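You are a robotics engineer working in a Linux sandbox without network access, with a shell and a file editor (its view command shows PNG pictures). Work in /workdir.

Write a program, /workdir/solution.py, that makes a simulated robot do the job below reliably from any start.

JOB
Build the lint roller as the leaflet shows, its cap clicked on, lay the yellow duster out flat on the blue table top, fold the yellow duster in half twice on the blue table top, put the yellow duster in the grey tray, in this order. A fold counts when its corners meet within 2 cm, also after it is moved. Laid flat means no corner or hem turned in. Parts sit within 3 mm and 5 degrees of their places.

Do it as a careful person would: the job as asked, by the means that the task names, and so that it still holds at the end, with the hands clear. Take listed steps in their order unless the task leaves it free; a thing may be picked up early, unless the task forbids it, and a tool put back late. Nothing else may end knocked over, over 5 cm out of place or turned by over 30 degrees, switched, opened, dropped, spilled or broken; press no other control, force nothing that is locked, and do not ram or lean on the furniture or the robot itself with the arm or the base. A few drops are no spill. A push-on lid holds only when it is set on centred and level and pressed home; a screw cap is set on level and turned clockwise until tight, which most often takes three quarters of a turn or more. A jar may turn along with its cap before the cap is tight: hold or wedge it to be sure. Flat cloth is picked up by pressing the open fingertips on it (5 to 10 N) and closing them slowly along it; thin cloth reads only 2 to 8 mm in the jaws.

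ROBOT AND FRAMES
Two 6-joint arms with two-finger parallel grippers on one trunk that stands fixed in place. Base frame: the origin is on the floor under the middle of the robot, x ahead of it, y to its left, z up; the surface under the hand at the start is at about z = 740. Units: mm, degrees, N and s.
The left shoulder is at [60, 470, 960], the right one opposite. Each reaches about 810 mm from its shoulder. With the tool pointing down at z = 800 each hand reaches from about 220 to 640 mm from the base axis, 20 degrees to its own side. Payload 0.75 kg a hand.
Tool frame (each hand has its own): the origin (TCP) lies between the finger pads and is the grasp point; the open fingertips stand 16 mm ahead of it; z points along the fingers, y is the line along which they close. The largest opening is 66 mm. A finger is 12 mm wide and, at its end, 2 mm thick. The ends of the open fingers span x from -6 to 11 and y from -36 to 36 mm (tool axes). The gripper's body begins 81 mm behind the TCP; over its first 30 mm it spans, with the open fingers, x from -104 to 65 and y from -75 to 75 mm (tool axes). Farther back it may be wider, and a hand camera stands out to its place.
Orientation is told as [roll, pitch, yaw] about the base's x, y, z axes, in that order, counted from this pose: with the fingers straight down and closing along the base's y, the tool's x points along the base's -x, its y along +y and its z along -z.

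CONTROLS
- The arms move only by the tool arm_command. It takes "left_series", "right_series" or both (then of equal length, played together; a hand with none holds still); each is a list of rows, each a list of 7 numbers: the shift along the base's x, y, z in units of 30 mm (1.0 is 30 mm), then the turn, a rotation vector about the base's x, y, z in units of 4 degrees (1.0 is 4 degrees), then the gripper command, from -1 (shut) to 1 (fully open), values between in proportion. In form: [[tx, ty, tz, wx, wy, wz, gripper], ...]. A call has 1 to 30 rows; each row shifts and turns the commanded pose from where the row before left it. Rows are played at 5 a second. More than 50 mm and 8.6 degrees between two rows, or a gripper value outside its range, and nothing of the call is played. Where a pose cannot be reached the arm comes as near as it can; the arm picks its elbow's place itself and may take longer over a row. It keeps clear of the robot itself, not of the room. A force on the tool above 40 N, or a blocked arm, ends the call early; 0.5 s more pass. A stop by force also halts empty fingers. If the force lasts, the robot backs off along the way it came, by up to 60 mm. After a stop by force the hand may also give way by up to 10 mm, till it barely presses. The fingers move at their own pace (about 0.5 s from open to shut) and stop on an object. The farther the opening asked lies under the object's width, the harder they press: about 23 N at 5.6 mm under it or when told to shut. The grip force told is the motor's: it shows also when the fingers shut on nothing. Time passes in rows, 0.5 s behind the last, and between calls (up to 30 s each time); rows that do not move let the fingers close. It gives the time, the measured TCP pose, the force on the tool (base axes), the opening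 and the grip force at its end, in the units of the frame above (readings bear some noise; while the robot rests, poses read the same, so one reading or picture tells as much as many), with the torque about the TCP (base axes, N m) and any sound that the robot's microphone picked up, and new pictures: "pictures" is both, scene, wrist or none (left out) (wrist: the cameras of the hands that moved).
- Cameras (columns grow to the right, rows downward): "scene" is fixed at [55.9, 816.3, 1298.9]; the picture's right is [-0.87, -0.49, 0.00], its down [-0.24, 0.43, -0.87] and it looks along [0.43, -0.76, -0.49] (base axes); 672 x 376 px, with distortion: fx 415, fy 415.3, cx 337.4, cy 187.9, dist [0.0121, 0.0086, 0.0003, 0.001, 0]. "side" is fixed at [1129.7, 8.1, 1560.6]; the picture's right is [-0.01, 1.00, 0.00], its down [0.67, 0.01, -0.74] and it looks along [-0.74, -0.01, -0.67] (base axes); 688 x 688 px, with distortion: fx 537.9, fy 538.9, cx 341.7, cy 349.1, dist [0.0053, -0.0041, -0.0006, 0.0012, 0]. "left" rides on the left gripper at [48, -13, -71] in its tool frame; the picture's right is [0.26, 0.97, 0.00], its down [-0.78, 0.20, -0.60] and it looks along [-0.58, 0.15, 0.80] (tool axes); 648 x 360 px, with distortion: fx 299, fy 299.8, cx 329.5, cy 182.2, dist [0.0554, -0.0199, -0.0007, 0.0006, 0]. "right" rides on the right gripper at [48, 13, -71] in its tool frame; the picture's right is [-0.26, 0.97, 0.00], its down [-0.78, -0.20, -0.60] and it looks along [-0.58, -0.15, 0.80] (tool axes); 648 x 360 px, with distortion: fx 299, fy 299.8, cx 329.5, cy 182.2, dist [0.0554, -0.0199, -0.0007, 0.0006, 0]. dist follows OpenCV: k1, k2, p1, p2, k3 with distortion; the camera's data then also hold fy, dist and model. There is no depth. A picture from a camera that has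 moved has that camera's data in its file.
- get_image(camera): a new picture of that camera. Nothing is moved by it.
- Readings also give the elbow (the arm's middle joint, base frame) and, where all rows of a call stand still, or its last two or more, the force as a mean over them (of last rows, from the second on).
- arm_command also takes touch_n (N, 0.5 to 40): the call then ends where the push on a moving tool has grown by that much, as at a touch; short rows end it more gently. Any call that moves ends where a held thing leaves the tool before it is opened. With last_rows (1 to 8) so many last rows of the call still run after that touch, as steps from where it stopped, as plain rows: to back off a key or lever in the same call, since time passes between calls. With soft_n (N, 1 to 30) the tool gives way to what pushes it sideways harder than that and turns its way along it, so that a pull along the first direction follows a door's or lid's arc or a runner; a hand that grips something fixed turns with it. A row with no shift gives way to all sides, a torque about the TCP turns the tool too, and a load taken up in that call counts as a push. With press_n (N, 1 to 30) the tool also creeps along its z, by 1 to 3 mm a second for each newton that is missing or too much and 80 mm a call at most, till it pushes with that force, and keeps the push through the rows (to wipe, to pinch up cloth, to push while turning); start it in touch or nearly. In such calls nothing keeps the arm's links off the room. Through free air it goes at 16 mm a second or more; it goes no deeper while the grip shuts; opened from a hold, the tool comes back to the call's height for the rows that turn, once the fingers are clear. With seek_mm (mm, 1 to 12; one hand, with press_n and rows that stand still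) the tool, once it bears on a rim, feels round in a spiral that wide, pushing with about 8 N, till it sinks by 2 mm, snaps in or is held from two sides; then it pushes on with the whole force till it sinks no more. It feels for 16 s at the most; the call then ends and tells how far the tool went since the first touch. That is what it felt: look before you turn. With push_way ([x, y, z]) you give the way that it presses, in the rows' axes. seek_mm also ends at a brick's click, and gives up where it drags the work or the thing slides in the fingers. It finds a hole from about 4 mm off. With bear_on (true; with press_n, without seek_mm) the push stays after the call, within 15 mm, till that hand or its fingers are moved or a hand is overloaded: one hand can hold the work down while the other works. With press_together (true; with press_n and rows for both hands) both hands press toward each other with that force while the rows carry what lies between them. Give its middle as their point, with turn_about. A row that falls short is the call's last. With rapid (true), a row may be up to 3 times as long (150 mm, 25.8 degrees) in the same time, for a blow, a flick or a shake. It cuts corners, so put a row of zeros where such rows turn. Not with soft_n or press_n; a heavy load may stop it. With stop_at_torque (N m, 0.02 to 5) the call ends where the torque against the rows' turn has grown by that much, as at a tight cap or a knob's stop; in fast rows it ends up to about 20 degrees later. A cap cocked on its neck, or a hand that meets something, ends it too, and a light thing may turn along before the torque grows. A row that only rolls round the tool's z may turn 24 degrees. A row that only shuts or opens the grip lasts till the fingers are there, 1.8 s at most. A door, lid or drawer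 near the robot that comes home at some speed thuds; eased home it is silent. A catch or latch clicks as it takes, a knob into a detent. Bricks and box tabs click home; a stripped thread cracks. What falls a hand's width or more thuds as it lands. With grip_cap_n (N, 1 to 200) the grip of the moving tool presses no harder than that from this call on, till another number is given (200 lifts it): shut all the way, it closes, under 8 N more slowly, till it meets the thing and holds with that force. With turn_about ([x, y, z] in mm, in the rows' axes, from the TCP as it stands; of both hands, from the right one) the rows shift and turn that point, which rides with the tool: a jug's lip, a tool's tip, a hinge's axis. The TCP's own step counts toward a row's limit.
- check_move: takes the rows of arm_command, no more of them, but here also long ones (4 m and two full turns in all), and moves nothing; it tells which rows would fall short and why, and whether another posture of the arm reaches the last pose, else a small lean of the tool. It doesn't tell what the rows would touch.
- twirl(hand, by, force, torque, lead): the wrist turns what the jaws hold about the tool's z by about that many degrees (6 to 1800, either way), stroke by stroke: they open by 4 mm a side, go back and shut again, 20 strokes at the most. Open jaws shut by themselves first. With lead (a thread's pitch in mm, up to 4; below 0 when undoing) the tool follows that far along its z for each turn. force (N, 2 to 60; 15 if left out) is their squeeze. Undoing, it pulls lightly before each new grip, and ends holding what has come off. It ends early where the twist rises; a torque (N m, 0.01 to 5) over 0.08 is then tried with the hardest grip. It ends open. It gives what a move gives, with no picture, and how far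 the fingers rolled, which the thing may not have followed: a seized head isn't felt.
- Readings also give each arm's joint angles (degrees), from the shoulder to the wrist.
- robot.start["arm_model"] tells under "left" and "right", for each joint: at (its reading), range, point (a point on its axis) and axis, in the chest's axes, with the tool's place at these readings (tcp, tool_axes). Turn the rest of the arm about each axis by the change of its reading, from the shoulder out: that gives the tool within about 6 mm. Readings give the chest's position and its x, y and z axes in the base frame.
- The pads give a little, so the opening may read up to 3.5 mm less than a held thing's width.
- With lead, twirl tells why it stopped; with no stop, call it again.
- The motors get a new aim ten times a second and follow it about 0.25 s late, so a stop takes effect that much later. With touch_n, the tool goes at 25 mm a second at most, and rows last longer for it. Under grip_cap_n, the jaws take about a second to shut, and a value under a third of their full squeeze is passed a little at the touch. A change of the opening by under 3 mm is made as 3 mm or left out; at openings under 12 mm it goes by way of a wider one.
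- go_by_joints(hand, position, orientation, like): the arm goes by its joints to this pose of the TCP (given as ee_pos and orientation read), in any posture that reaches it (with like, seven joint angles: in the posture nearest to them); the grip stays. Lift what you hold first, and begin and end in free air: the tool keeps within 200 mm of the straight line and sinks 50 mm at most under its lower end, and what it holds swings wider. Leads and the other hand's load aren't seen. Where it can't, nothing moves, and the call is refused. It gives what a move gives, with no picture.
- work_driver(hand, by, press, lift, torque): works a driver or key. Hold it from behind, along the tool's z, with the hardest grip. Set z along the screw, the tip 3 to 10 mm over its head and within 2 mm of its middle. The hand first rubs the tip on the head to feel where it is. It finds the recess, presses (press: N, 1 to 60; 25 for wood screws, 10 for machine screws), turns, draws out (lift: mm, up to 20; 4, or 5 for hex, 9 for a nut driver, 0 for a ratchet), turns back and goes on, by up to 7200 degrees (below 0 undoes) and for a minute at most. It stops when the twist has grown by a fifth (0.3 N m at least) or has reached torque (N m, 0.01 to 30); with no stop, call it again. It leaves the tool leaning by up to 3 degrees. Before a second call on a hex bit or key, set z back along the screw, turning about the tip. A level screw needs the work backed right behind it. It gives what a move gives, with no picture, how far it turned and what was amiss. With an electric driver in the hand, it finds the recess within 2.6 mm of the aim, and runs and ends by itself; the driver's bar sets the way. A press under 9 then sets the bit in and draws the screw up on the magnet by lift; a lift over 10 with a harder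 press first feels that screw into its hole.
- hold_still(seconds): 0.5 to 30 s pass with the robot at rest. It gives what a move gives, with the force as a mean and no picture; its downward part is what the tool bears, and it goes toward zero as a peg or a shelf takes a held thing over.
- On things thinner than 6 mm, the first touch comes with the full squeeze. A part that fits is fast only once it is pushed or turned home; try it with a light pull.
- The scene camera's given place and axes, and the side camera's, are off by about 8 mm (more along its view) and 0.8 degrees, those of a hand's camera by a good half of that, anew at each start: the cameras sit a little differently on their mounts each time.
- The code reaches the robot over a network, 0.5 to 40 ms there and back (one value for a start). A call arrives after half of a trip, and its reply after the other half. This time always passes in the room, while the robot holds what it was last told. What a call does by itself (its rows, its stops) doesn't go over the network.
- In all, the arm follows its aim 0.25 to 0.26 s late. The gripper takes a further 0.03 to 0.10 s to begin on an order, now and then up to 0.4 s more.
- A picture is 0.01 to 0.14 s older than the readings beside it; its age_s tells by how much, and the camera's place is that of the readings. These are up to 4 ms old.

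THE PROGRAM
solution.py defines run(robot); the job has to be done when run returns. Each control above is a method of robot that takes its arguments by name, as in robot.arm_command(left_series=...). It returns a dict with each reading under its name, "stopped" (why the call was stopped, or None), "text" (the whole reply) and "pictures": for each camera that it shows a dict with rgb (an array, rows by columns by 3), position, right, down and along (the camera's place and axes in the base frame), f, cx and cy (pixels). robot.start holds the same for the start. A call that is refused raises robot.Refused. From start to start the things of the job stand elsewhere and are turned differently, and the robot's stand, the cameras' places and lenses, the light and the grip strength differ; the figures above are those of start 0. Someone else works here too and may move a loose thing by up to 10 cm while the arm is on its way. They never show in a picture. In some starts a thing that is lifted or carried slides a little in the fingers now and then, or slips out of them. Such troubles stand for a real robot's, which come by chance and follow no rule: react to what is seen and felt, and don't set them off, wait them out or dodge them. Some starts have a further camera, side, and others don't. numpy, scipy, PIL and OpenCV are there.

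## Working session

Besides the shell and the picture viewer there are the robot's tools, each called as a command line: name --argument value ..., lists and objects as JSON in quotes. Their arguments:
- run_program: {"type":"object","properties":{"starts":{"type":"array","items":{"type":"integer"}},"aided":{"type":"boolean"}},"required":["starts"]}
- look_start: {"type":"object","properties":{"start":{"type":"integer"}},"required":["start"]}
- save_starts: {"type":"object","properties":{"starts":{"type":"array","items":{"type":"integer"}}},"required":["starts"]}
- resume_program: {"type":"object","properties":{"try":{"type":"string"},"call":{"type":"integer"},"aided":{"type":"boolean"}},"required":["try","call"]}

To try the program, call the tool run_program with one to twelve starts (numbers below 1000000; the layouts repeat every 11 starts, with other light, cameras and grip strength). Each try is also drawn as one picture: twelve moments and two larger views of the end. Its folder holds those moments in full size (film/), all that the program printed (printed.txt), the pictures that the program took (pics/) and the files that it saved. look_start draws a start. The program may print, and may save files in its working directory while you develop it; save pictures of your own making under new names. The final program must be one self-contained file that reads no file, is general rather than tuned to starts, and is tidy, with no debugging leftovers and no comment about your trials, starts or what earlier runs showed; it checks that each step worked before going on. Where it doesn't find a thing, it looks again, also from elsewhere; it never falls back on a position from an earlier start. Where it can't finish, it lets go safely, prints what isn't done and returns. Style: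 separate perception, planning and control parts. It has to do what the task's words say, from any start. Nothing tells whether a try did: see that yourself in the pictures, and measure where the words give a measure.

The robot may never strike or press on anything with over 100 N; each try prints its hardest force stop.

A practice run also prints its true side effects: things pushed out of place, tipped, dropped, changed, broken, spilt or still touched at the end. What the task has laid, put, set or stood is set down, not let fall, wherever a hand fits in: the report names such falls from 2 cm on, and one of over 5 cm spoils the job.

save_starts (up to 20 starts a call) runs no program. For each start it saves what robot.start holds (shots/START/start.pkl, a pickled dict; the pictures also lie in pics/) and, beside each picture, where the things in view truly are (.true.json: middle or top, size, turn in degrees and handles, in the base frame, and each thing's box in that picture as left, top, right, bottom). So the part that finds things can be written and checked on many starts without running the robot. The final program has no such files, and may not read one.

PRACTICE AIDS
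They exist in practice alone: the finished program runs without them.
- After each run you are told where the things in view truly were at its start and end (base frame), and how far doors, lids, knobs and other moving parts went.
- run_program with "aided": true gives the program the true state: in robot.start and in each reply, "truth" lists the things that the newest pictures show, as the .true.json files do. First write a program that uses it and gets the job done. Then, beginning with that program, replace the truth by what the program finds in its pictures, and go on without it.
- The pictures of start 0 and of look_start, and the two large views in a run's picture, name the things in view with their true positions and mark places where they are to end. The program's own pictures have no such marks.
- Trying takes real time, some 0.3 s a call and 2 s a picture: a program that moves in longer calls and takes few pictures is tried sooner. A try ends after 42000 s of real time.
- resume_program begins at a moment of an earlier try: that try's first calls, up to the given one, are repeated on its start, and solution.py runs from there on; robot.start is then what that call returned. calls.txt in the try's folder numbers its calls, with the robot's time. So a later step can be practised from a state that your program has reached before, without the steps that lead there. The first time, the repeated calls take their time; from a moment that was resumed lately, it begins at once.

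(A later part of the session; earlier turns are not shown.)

View /workdir/view/m.png

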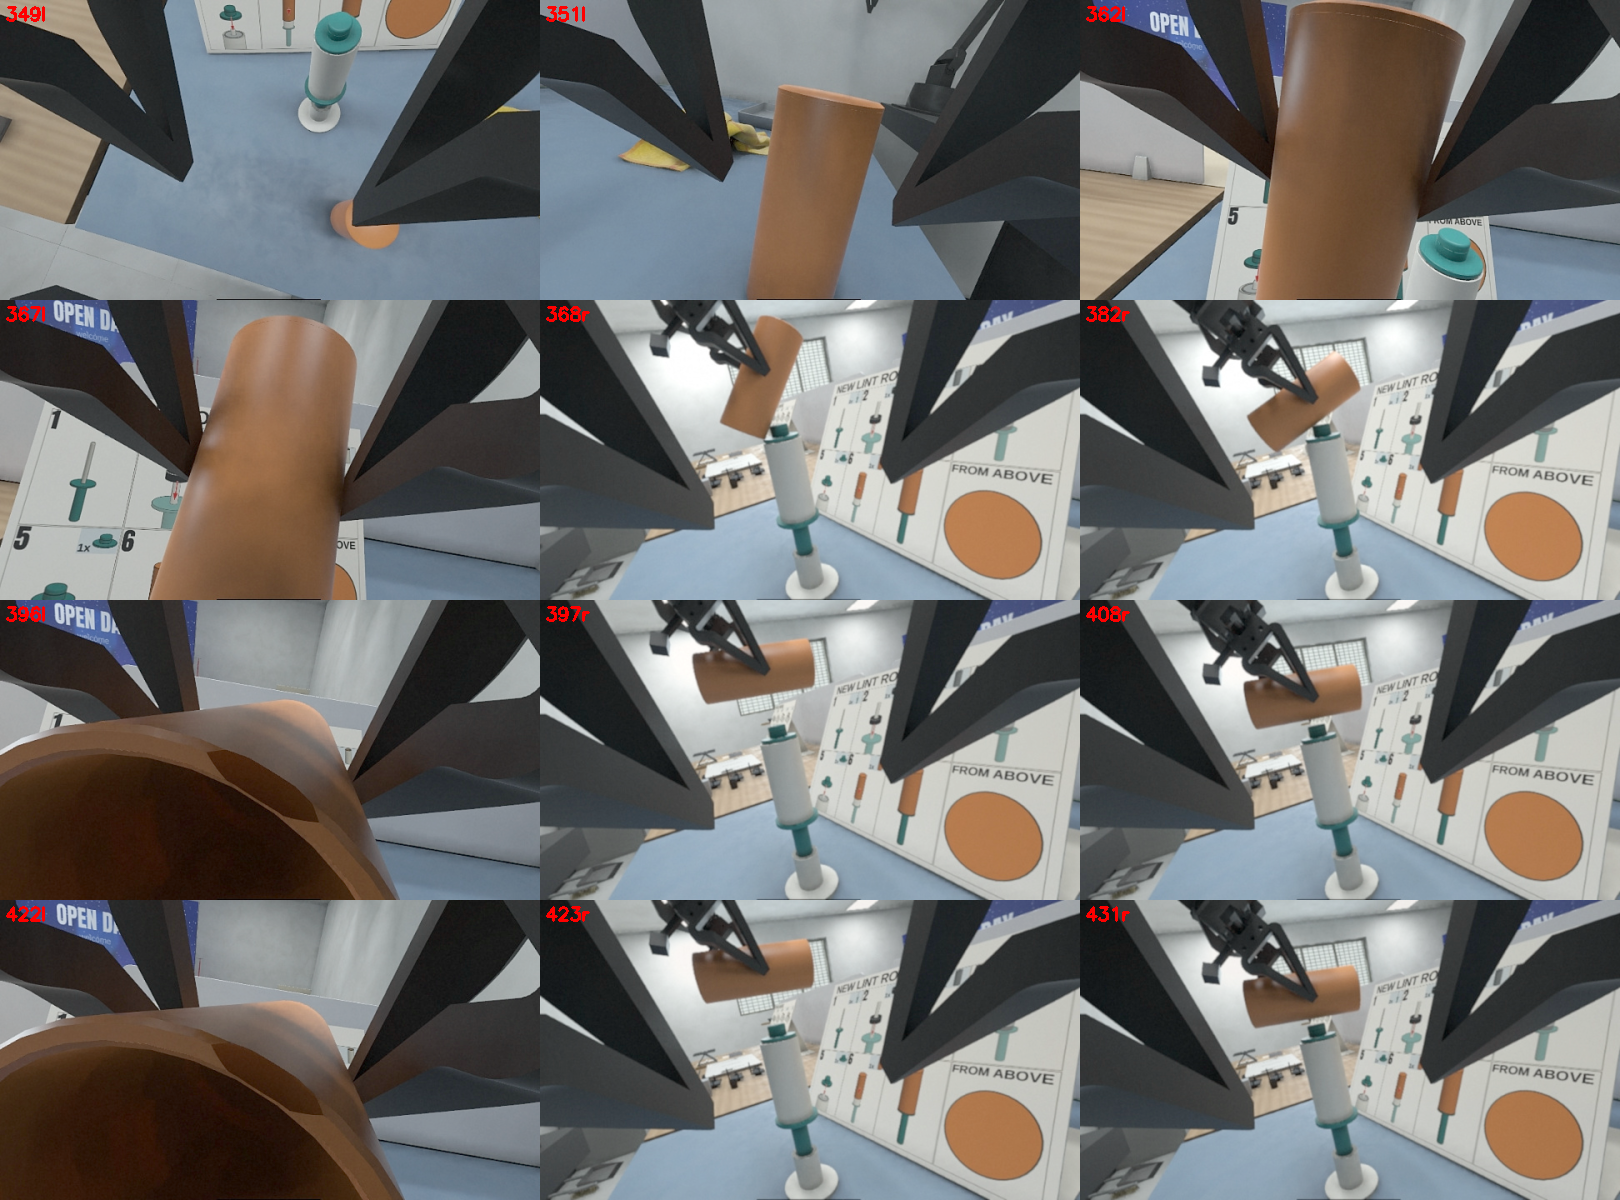

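```bash
cd /workdir && ls && wc -l src/*.py && cat src/j_folding.py
```

```text
build.py
dev
lay.sh
mk.sh
pics
runs
shots
solution.py
src
src_bak_020
src_bak_023
src_bak_036
src_bak_049
src_bak_066
src_bak_067
src_bak_073
src_bak_081
src_bak_087
src_bak_095
src_bak_104
src_bak_107
src_bak_110
src_bak_113
src_bak_118
src_bak_121
src_bak_122
start0
tools_mont.py
view
   243 src/a_geometry.py
   391 src/b_vision.py
   110 src/c_scene.py
   126 src/d_cloth.py
   541 src/e_planning.py
   118 src/f_control.py
    77 src/g_survey.py
   324 src/h_roller.py
   342 src/i_duster.py
   324 src/j_folding.py
  2596 total


# ======================================================================================
# The job: folding the duster and putting it away
# ======================================================================================

# The way on which a carried edge comes down: how far short of its place, and how high.
LANDING = [(-105, 124), (-69, 104), (-33, 64), (-15, 36), (0, SWEEP_HEIGHT)]
# The outer one of the carried layers is to end this far short of the far edge, since the inner one ends ahead of it.
LAGS = {1: 0, 2: 2}


def look_at_rectangle(rig, centre, size, z=CLOTH_Z):
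    """The corners of the duster, which has to lie near a place as a rectangle of a given length and width."""
    aheads = (-130, 0, 130) if size[0] > 200 else (-70, 70)
    cloth = look_over(rig, "right", [centre + [ahead, 0] for ahead in aheads], 15, z)
    corners = cloth.corners()
    errors = np.sort(sides_of(corners))[::-1] - np.repeat(size, 2)
    c=duster(rig,tag=f'RECT {size} sides {sides_of(corners)} faults {np.array(rim_faults(cloth,corners))}'); note('GAPS',np.sort(norm(c[:,None,:2]-c[None,:,:2])[np.triu_indices(4,1)]).round()) #D
    if errors.max() > 22 or errors.min() < -18:
        raise Setback("the duster doesn't lie as it should")
    return corners


def see_corner(rig, hand, guess, ways, **options):
    """Where a hand's camera shows a corner of the duster whose sides run two given ways."""
    corner = find_corner(rig.look(hand, **options), guess, ways)
    note('  corner',hand,guess,corner) #D
    if corner is None:
        raise Setback("a corner of the duster doesn't show")
    return corner


def stance_at(rig, hand, edge, inward, layers, azimuth, lean=0):
    pose = plan_edge_grip(rig.scene, rig.arms[hand], edge, inward, layers, azimuth, lean)
    if pose is None:
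        raise Setback("there is no room to take the duster's edge")
    return pose


def draw_ahead(rig, line, inward):
    """Slide an edge away from the robot's base until the hands can take it. Returns by how much."""
    shift = too_near_by(line) * inward
    if norm(shift) > 8:
        poses = {hand: stance_at(rig, hand, line.end(hand) + DRAW_DEPTH * inward, inward, 1, line.azimuth(hand), line.lean(hand))
                 for hand in HANDS}
        for hand in HANDS:
            rig.travel(hand, backed_off(poses[hand], 42), opening=PINCH_OPENING)
        touch_down(rig, poses)
        rig.move_all({hand: rig.pose(hand).shifted(at_height(shift + 10 * inward, 0)) for hand in HANDS}, 4, **PRESS)
        rig.move_all({hand: backed_off(rig.pose(hand), 50) for hand in HANDS}, 10)
        park(rig, ["left"])
        duster(rig,tag='drawn ahead') #D
    return shift


def take_corner(rig, hand, corner, line, inward, layers):
    """Take a corner of the edge that runs along a line, with a flap between the fingers.

    Returns the flap's length, or None if that doesn't show, and the corner's distance to the side.
    Only an upright finger gets under all the layers.
    """
    ways = inward, -SIDES[hand] * toward(line.angle)

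    def plan():
        return stance_at(rig, hand, corner + MARGINS[layers][hand] * ways[1], inward, layers, line.azimuth(hand))

    rig.travel(hand, backed_off(plan(), 42), opening=EDGE_OPENINGS[layers])
    corner = see_corner(rig, hand, corner, ways)
    touch_down(rig, {hand: plan()}, 10)
    level(rig, hand)
    corner = see_corner(rig, hand, corner, ways, **FIRM_PRESS)
    margin = (rig.tips(hand)[:2] - corner) @ ways[1]
    o0=(np.array(ways) @ (rig.tips(hand)[:2] + EDGE_OPENINGS[layers] / 2 * inward - corner)).round(1); t0=rig.tips(hand); duster(rig,tag=f'pressed {rig.tips(hand)}') #D
    gather(rig, {hand: scooping(rig.pose(hand), inward, layers)}, FIRM_PRESS)
    t1=rig.tips(hand) #D
    check_hold(rig, [hand])
    # The right hand comes first, and then leans away for both.
    axes = tool_axes(line.azimuth(hand), sum(map(line.lean, HANDS)) * (hand == "right"))
    rig.lead({hand: [Pose(at_height(rig.tips(hand)[:2] - 4 * inward, TABLE_Z + 7), axes)]}, 4)
    red = find_line(rig.look(hand), rig.tips(hand)[:2], inward, np.arange(18, 54, 0.5), CLOTH_Z + 2 * layers)
    tips=rig.tips(hand)[:2]; c=duster(rig,tag=f'shut {rig.tips(hand)}'); note('  =FLAP',hand,o0,'seen',red and round(LINE_SPACING-red),LAST[0],'w',rig.width(hand),'h',round(rig.tips(hand)[2]-740),'moved',(np.array(ways)@(t1-t0)[:2]).round(),'rel',[np.r_[np.array(ways)@(p[:2]-tips),p[2]-rig.tips(hand)[2]].round().tolist() for p in c if norm(p[:2]-tips)<70]) #D
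    return None if red is None else LINE_SPACING - red, margin


def take_edge(rig, ends, layers):
    """Take the duster's near edge at both its ends. Returns the line that the hands hold, their flaps and their margins."""
    edge = line_through(ends)
    inward = toward(edge.angle - 90)
    shift = draw_ahead(rig, grip_line(ends, MARGINS[layers]), inward)
    line = grip_line(ends, MARGINS[layers]).shifted(shift)
    flaps, margins = {}, {}
    flaps["right"], margins["right"] = take_corner(rig, "right", ends["right"] + shift, line, inward, layers)
    # Raising a flap draws the edge's other end along.
    drawn = rig.tips("right")[:2] - line.end("right") - FLAPS[layers] * inward - 8 * toward(line.angle)
    flaps["left"], margins["left"] = take_corner(rig, "left", ends["left"] + shift + drawn, line, inward, layers)
    span = CLOTH_SIZE / layers - sum(margins.values()) - 4 * layers
    return Line(line_between(rig).centre, edge.angle, span), flaps, margins


def see_far_edge(rig, ends):
    """Where the cameras show the ends of the edge that lies ahead of the hands, given roughly; or None."""
    way, across = toward(line_through(ends).angle - 90), toward(line_through(ends).angle)
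    seen = {hand: find_corner(rig.look(hand), ends[hand], (-way, -side * across)) for hand, side in SIDES.items()}
    note('  far corner',*ends.values(),'->',*seen.values()) #D
    shifts = [seen[hand] - ends[hand] for hand in HANDS if seen[hand] is not None]
    return {hand: ends[hand] + shifts[0] if seen[hand] is None else seen[hand] for hand in HANDS} if shifts else None


def land(rig, ends, flaps, margins, span):
    """Bring the carried edge down toward the far edge, whose ends are roughly known. Returns them as seen."""
    seen = None
    for step in LANDING + LANDING[-1:]:
        if rig.tips("left")[2] > TABLE_Z + 85:
            seen = see_far_edge(rig, seen or ends) or seen
        elif seen is None:
            raise Setback("the duster's far edge doesn't show")
        goal = landing_line(seen or ends, flaps, margins, span)
        rig.lead(goal.stops(toward(goal.angle - 90), [step]), 8, rest=0)
    duster(rig,tag=f'landed {rig.tips("left")} {rig.tips("right")} {goal.end("left")} {goal.end("right")}') #D
    check_hold(rig)
    return seen


def lay_on(rig, ends, flaps, margins, span, layers):
    """Land the carried edge until the red line behind the fingers shows that it will meet the far edge. Returns that edge."""
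    expected = {hand: LINE_SPACING - flaps[hand] + np.arange(-19, 19.1, 0.5) for hand in HANDS}
    for tolerance in (5, 6.5, 8):
        ends = land(rig, ends, flaps, margins, span)
        way, misses = toward(line_through(ends).angle - 90), []
        for hand in HANDS:
            red = find_line(rig.look(hand), rig.tips(hand)[:2], -way, expected[hand], CLOTH_Z + 4 * layers)
            note('  =RED',hand,red,LAST[0],'flap',round(flaps[hand],1),'miss',None if red is None else round(LINE_SPACING-red-(ends[hand]-rig.tips(hand)[:2])@way,1),'lat') #D
            if red is not None:
                flaps = {**flaps, hand: LINE_SPACING - red + LAGS[layers]}
            misses.append(flaps[hand] - (ends[hand] - rig.tips(hand)[:2]) @ way)
        if np.abs(misses).max() < tolerance:
            return line_through(ends)
        rig.lead(line_between(rig).stops(way, LANDING[::-1]), 10)
    raise Setback("the duster's edges don't meet")


def iron(rig, stops, way):
    """Stroke the cloth flat along a way: one fingertip of each hand holds it while the other slides off its edge."""
    tilt = rot(-3 * at_height(toward(heading(way) + 90), 0))
    poses = {hand: tips_at(place.p, tilt @ place.R) for hand, place in stops.items()}
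    rig.move_all({hand: pose.shifted(45 * UP) for hand, pose in poses.items()}, rest=3, opening=SHUT)
    touch_down(rig, poses)
    rig.move_all({hand: rig.pose(hand).shifted(at_height(25 * way, 0)) for hand in stops}, 2,
                 rest=0, opening=50, gradually=True, **PRESS)
    note(f'  ironed {[rig.tips(h) for h in stops]}') #D
    unload(rig, stops, PRESS)
    bring_to_height(rig, stops, 60)
    gaps(rig,'=IRON') #D


def fold(rig, centre, layers):
    """Carry the near edge of the duster over onto its far edge. Returns the middle of the folded duster."""
    corners = look_at_rectangle(rig, centre, (CLOTH_SIZE, CLOTH_SIZE / layers))
    line, flaps, margins = take_edge(rig, end_of(corners, -side_along(corners, toward(0))), layers)
    # The duster is first drawn toward the robot, which brings its far edge within easy reach.
    way = toward(line.angle - 90)
    height, _ = plan_draw_back(rig.scene, rig.arms, line, way)
    back, far = ((x - line.centre[0]) / way[0] for x in (DRAW_BACK, FAR_EDGES[height]))
    rig.lead(line.stops(way, [(0, 45), (-15, 110), (back, height), (far - 205, 122)]), 12)
    check_hold(rig)
    line = line._replace(span=min(line.span, line_between(rig).span + 1))
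    ends = {hand: line.end(hand) + (far - 10) * way + side * margins[hand] * toward(line.angle) for hand, side in SIDES.items()}
    checkpoint(rig,f'upright{layers}'); note(line,flaps,margins,ends,height); duster(rig,tag='upright') #D
    edge = lay_on(rig, ends, {hand: (flaps[hand] or FLAPS[layers]) + 4 for hand in HANDS}, margins, line.span, layers)
    way = toward(edge.angle - 90)
    sweep_off(rig, HANDS, way, 46, 20)
    gaps(rig,'=SWEPT') #D
    for inset in (12, 24):
        stops = edge._replace(span=edge.span - 2 * inset).stops(way, [(-42, 3)])
        iron(rig, {hand: stops[hand][0] for hand in HANDS}, way)
    park(rig)
    return edge.centre - CLOTH_SIZE / 4 * way


def turn_strip(rig, centre):
    """Slide the once folded duster round on the table until it points away from the robot. Returns its middle."""
    corners = look_at_rectangle(rig, centre, (CLOTH_SIZE, CLOTH_SIZE / 2))
    plan = plan_turn(rig.scene, rig.arms, Line(corners.mean(0), heading(side_along(corners, toward(90))), CLOTH_SIZE))
    if plan is None:
        raise Setback("there is no room to turn the duster")
    centre, stops = plan
    note('turn to',centre,round(LAST[0])) #D
    poses = {hand: within_reach(rig.arms[hand], *stops[hand][0]) for hand in HANDS}
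    for hand in HANDS:
        rig.travel(hand, backed_off(poses[hand], 42), opening=SHUT)
    touch_down(rig, poses)
    rig.lead({hand: stops[hand][1:] for hand in HANDS}, 6, rest=0, **PRESS)
    duster(rig,tag='turned') #D
    unload(rig, HANDS, PRESS)
    bring_to_height(rig, HANDS, 45)
    park(rig, HANDS[::-1])
    return centre


def sweep_off(rig, hands, way, opening, length, floor=TABLE_Z):
    """Let go of the standing flaps, and sweep them down over a length along a way."""
    starts = {hand: Pose(at_height(rig.tips(hand), floor + SWEEP_HEIGHT), rig.pose(hand).R) for hand in hands}
    rig.move_all({hand: rig.pose(hand).shifted(at_height(opening / 2 * way, 0)) for hand in hands}, 3,
                 rest=0, opening=opening, gradually=True)
    for ahead in opening / 2 + np.arange(10, length + 1, 10):
        rig.lead({hand: [starts[hand].shifted(at_height(ahead * way, 0))] for hand in hands}, 4, rest=0)
    rig.move_all({hand: rig.pose(hand).shifted(50 * UP) for hand in hands}, 10, rest=0)


def look_at_packet(rig, centre, way):
    """The middle of the twice folded duster, and its corner that lies farthest along a way."""
    corners = look_at_rectangle(rig, centre, (CLOTH_SIZE / 2,) * 2, CLOTH_Z + 6)
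    return corners.mean(0), corners[(corners @ way).argmax()]


def turn_packet(rig, centre, goal, way):
    """Slide the folded duster to a place, and turn its closed corner from the near right until it points a given way."""
    centre, corner = look_at_packet(rig, centre, toward(-135))
    turn = wrap(heading(way) - heading(corner - centre))
    stops = [stop(*centre + share * (goal - centre), TABLE_Z + 5, 20 + (share - 0.5) * turn) for share in np.linspace(0, 1, 5)]
    pose = tips_at(*stops[0])
    rig.travel("right", backed_off(pose, 50), opening=OPEN)
    touch_down(rig, {"right": pose}, 14)
    rig.lead({"right": stops[1:]}, 5, rest=0, **PRESS)
    unload(rig, ["right"], PRESS)
    bring_to_height(rig, ["right"], 60)


def take_packet(rig, centre, way, side=90, floor=TABLE_Z):
    """Pinch all layers of the folded duster near the corner that points a given way. Returns that corner's heading."""
    centre, corner = look_at_packet(rig, centre, way)
    way = unit(corner - centre)
    pose = tips_at(*stop(*corner - PACKET_INSET * way, floor + 3, heading(way) + side))
    rig.travel("right", pose.shifted(50 * UP), opening=PACKET_OPENING)
    touch_down(rig, {"right": pose}, 14)
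    level(rig, "right")
    rig.look('right',**FIRM_PRESS); gaps(rig,f'pressed {rig.tips("right")} {lean_of(pose)}') #D
    gather(rig, {"right": [rig.pose("right")] * 18}, FIRM_PRESS)
    rig.look('right'); gaps(rig,f'scooped {rig.width("right")} {rig.tips("right")}') #D
    check_hold(rig, ["right"])
    return heading(way)


def smooth_out(rig, way, floor):
    """Set the pleat down, and draw it flat along a way with the outer fingertip."""
    touch_down(rig, {"right": tips_at(at_height(rig.tips("right"), floor + 3), rig.pose("right").R)}, 5)
    for opening, press in ((30, PRESS), (PACKET_OPENING + 6, FIRM_PRESS)):
        ahead = at_height((opening - rig.width("right")) / 2 * way, 0)
        rig.shift("right", ahead, pace=1.5, rest=0, opening=opening, gradually=True, **press)
        rig.look('right',**press); gaps(rig,f'opened {rig.width("right")} {rig.tips("right")}') #D
        if opening < PACKET_OPENING:
            level(rig, "right")
    unload(rig, ["right"], FIRM_PRESS)
    bring_to_height(rig, ["right"], 70)
    gaps(rig,'=SWEPT') #D


def put_in_tray(rig, centre):
    """Draw the folded duster in over the tray's wall; the less it is lifted, the flatter it stays."""
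    locate_tray(rig)
    tray = rig.scene.tray
    course, way = (toward(heading(tray.R[:, 0]) - turn) for turn in (97, 135))
    ready = tray.to_world([70, 275, 0])[:2]
    turn_packet(rig, centre, ready, course)
    first_heading = take_packet(rig, ready, course)
    place = tray.p[:2] + (CLOTH_SIZE / 8 ** 0.5 - PACKET_INSET - PACKET_OPENING / 2 + 8) * way
    rig.lead({"right": towing(rig.tips("right")[:2], first_heading, place, heading(way))}, 10)
    check_hold(rig, ["right"])
    rig.look('right'); gaps(rig,f'in {rig.tips("right")}') #D
    smooth_out(rig, way, TRAY_FLOOR)
    corners = look_at_rectangle(rig, tray.p[:2], (CLOTH_SIZE / 2,) * 2, TRAY_FLOOR + 8)
    note('INTRAY',(corners-tray.p[:2]).round().tolist()); closeup(rig,'=END') #D
    if not rig.scene.in_tray(corners, 0):
        raise Setback("the duster doesn't lie within the tray")


# ======================================================================================
# The job as a whole
# ======================================================================================

STEPS = ("build the lint roller", "lay the duster out flat", "fold the duster twice", "put the duster in the tray")


def do_job(rig):
    """Does the job, and yields from time to time how many of its steps stand done."""
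    survey(rig)
    checkpoint(rig,'survey') #D
    build_roller(rig)
    for _ in range(20):
        yield 1
        try:
            budget() #D
            locate_tray(rig)
            centre = Spreading(rig).run()
            checkpoint(rig,'flat'); note(centre) #D
            yield 2
            centre = fold(rig, centre, 1)
            checkpoint(rig,'fold1'); note(centre); closeup(rig,'=FOLD1') #D
            centre = turn_strip(rig, centre)
            checkpoint(rig,'turned'); note(centre) #D
            centre = fold(rig, centre, 2)
            checkpoint(rig,'fold2'); note(centre); closeup(rig,'=FOLD2') #D
            yield 3
            transports(rig,centre); return #D
            put_in_tray(rig, centre)
            yield 4
            return
        except Setback as setback:
            print(f"Spreading the duster anew: {setback}.")
            clear_hands(rig)
    raise Failure("the duster keeps going astray")


def run(robot):
    rig, done = Rig(robot), 0
    try:
        for done in do_job(rig):
            continue
    except (Failure, Setback, robot.Refused) as reason:
        print(f"Giving up: {reason}. Not done: {'; '.join(STEPS[done:])}.")
    if rig.held[BUILDER] is not None:
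        let_go(rig)
    clear_hands(rig)
```

```bash
cd /workdir && diff src/j_folding.py src_bak_122/j_folding.py; diff src/e_planning.py src_bak_122/e_planning.py; cat dev/x_t2.py lay.sh mk.sh dev/t.sh; nproc; free -g
```

```text
128c128
<     for tolerance in (5, 6.5, 8):
---
>     for tries_left in range(3, -1, -1):
137c137
<         if np.abs(misses).max() < tolerance:
---
>         if np.abs(misses).max() < 5 or not tries_left:
140d139
<     raise Setback("the duster's edges don't meet")
174c173
<     for inset in (12, 24):
---
>     for inset in (12, 30, 12):
218,220c217,219
<     """Slide the folded duster to a place, and turn its closed corner from the near right until it points a given way."""
<     centre, corner = look_at_packet(rig, centre, toward(-135))
<     turn = wrap(heading(way) - heading(corner - centre))
---
>     """Slide the folded duster to a place, and turn its four corners from the far left until they point a given way."""
>     centre, stack = look_at_packet(rig, centre, toward(45))
>     turn = heading(way) - heading(stack - centre)
230,236c229,235
< def take_packet(rig, centre, way, side=90, floor=TABLE_Z):
<     """Pinch all layers of the folded duster near the corner that points a given way. Returns that corner's heading."""
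<     centre, corner = look_at_packet(rig, centre, way)
<     way = unit(corner - centre)
<     pose = tips_at(*stop(*corner - PACKET_INSET * way, floor + 3, heading(way) + side))
<     rig.travel("right", pose.shifted(50 * UP), opening=PACKET_OPENING)
<     touch_down(rig, {"right": pose}, 14)
---
> def take_packet(rig, centre, way):
>     """Take the folded duster by its four corners, so that they can't shift. Returns their heading."""
>     centre, stack = look_at_packet(rig, centre, way)
>     inward = unit(centre - stack)
>     pose = stance_at(rig, "right", stack, inward, 4, heading(inward) - 90)
>     rig.travel("right", pose.shifted(50 * UP), opening=EDGE_OPENINGS[4])
>     touch_down(rig, {"right": pose}, 16)
239c238
<     gather(rig, {"right": [rig.pose("right")] * 18}, FIRM_PRESS)
---
>     gather(rig, {"right": scooping(rig.pose("right"), inward, 4)}, FIRM_PRESS)
242,256c241
<     return heading(way)
< 
< 
< def smooth_out(rig, way, floor):
<     """Set the pleat down, and draw it flat along a way with the outer fingertip."""
<     touch_down(rig, {"right": tips_at(at_height(rig.tips("right"), floor + 3), rig.pose("right").R)}, 5)
<     for opening, press in ((30, PRESS), (PACKET_OPENING + 6, FIRM_PRESS)):
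<         ahead = at_height((opening - rig.width("right")) / 2 * way, 0)
<         rig.shift("right", ahead, pace=1.5, rest=0, opening=opening, gradually=True, **press)
<         rig.look('right',**press); gaps(rig,f'opened {rig.width("right")} {rig.tips("right")}') #D
<         if opening < PACKET_OPENING:
<             level(rig, "right")
<     unload(rig, ["right"], FIRM_PRESS)
<     bring_to_height(rig, ["right"], 70)
<     gaps(rig,'=SWEPT') #D
---
>     return heading(-inward)
263,267c248,251
<     course, way = (toward(heading(tray.R[:, 0]) - turn) for turn in (97, 135))
<     ready = tray.to_world([70, 275, 0])[:2]
<     turn_packet(rig, centre, ready, course)
<     first_heading = take_packet(rig, ready, course)
<     place = tray.p[:2] + (CLOTH_SIZE / 8 ** 0.5 - PACKET_INSET - PACKET_OPENING / 2 + 8) * way
---
>     way, ready = toward(heading(tray.R[:, 0]) - 45), tray.to_world([-30, 275, 0])[:2]
>     turn_packet(rig, centre, ready, way)
>     first_heading = take_packet(rig, ready, way)
>     place = tray.p[:2] + (CLOTH_SIZE / 8 ** 0.5 - FLAPS[4] - 6) * way
271c255,258
<     smooth_out(rig, way, TRAY_FLOOR)
---
>     sweep_off(rig, ["right"], way, 30, 30, TRAY_FLOOR + 3)
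>     gaps(rig,'=SWEPT') #D
>     for _ in range(2):
>         iron(rig, {"right": stop(*place + 3 * way, TRAY_FLOOR + 5, heading(way) + 90)}, way)
305d291
<             transports(rig,centre); return #D
530,531c530,531
< # The folded duster is pinched this far from a corner, and turns about a point this far behind the fingers as they tow it.
< PACKET_INSET, PACKET_OPENING, TOW_LENGTH = 50.0, 50.0, 125.0
---
> # Towed by its corners, the folded duster turns about a point this far behind the fingers.
> TOW_LENGTH = 144.0
534c534
< def towing(first, first_heading, last, last_heading, side=90):
---
> def towing(first, first_heading, last, last_heading):
540c540
<     return [Pose(at_height([x, y] + TOW_LENGTH * toward(angle), TABLE_Z + height), tool_axes(angle + side, 0))
---
>     return [Pose(at_height([x, y] + TOW_LENGTH * toward(angle), TABLE_Z + height), tool_axes(angle + 90, 0))
def main(rig,spy):
    V=dict(ck='118_start73/ck_fold2',centre=(340,-90),flap=44,open=58); V.update(VARIANT); globals().update({k:v for k,v in V.items() if k.isupper()})
    restore(rig,f'/workdir/runs/{V["ck"]}.pkl'); FLAPS[4]=V['flap']; EDGE_OPENINGS[4]=V['open']
    globals()['locate_tray']=lambda rig:None
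    put_in_tray(rig,np.array(V['centre']))
#!/bin/sh
cd /workdir; (echo "VARIANT=$1"; cat ${2:-dev/x_lay.py}) > dev/_v.py; ./mk.sh dev/_v.py
#!/bin/sh
cd /workdir && cat dev/cl.py "$1" > dev/_x.py && python3 build.py dev/_x.py && python3 -c "compile(open('/workdir/solution.py').read(),'s','exec')" && echo built
cd /workdir; R=$(ls runs | tail -1); grep -aE -A1 "=SWEPT|=IRON|=END|pressed|scooped|lifted|over |] .* in |INTRAY|gathered|RECT|Error|stop|SHORT" runs/$R/out.txt | grep -v '^--' | sed -E 's/array//g; s/ t=[0-9]+ rt=[0-9]+//' | cut -c1-150; python3 dev/tagpics.py $R "${1:-closeup/gaze|put_in_tray/look|put_in_tray/gaps}" 4 : right,side,scene >/dev/null; date
2
               total        used        free      shared  buff/cache   available
Mem:               3           0           3           0           0           3
Swap:              0           0           0
```

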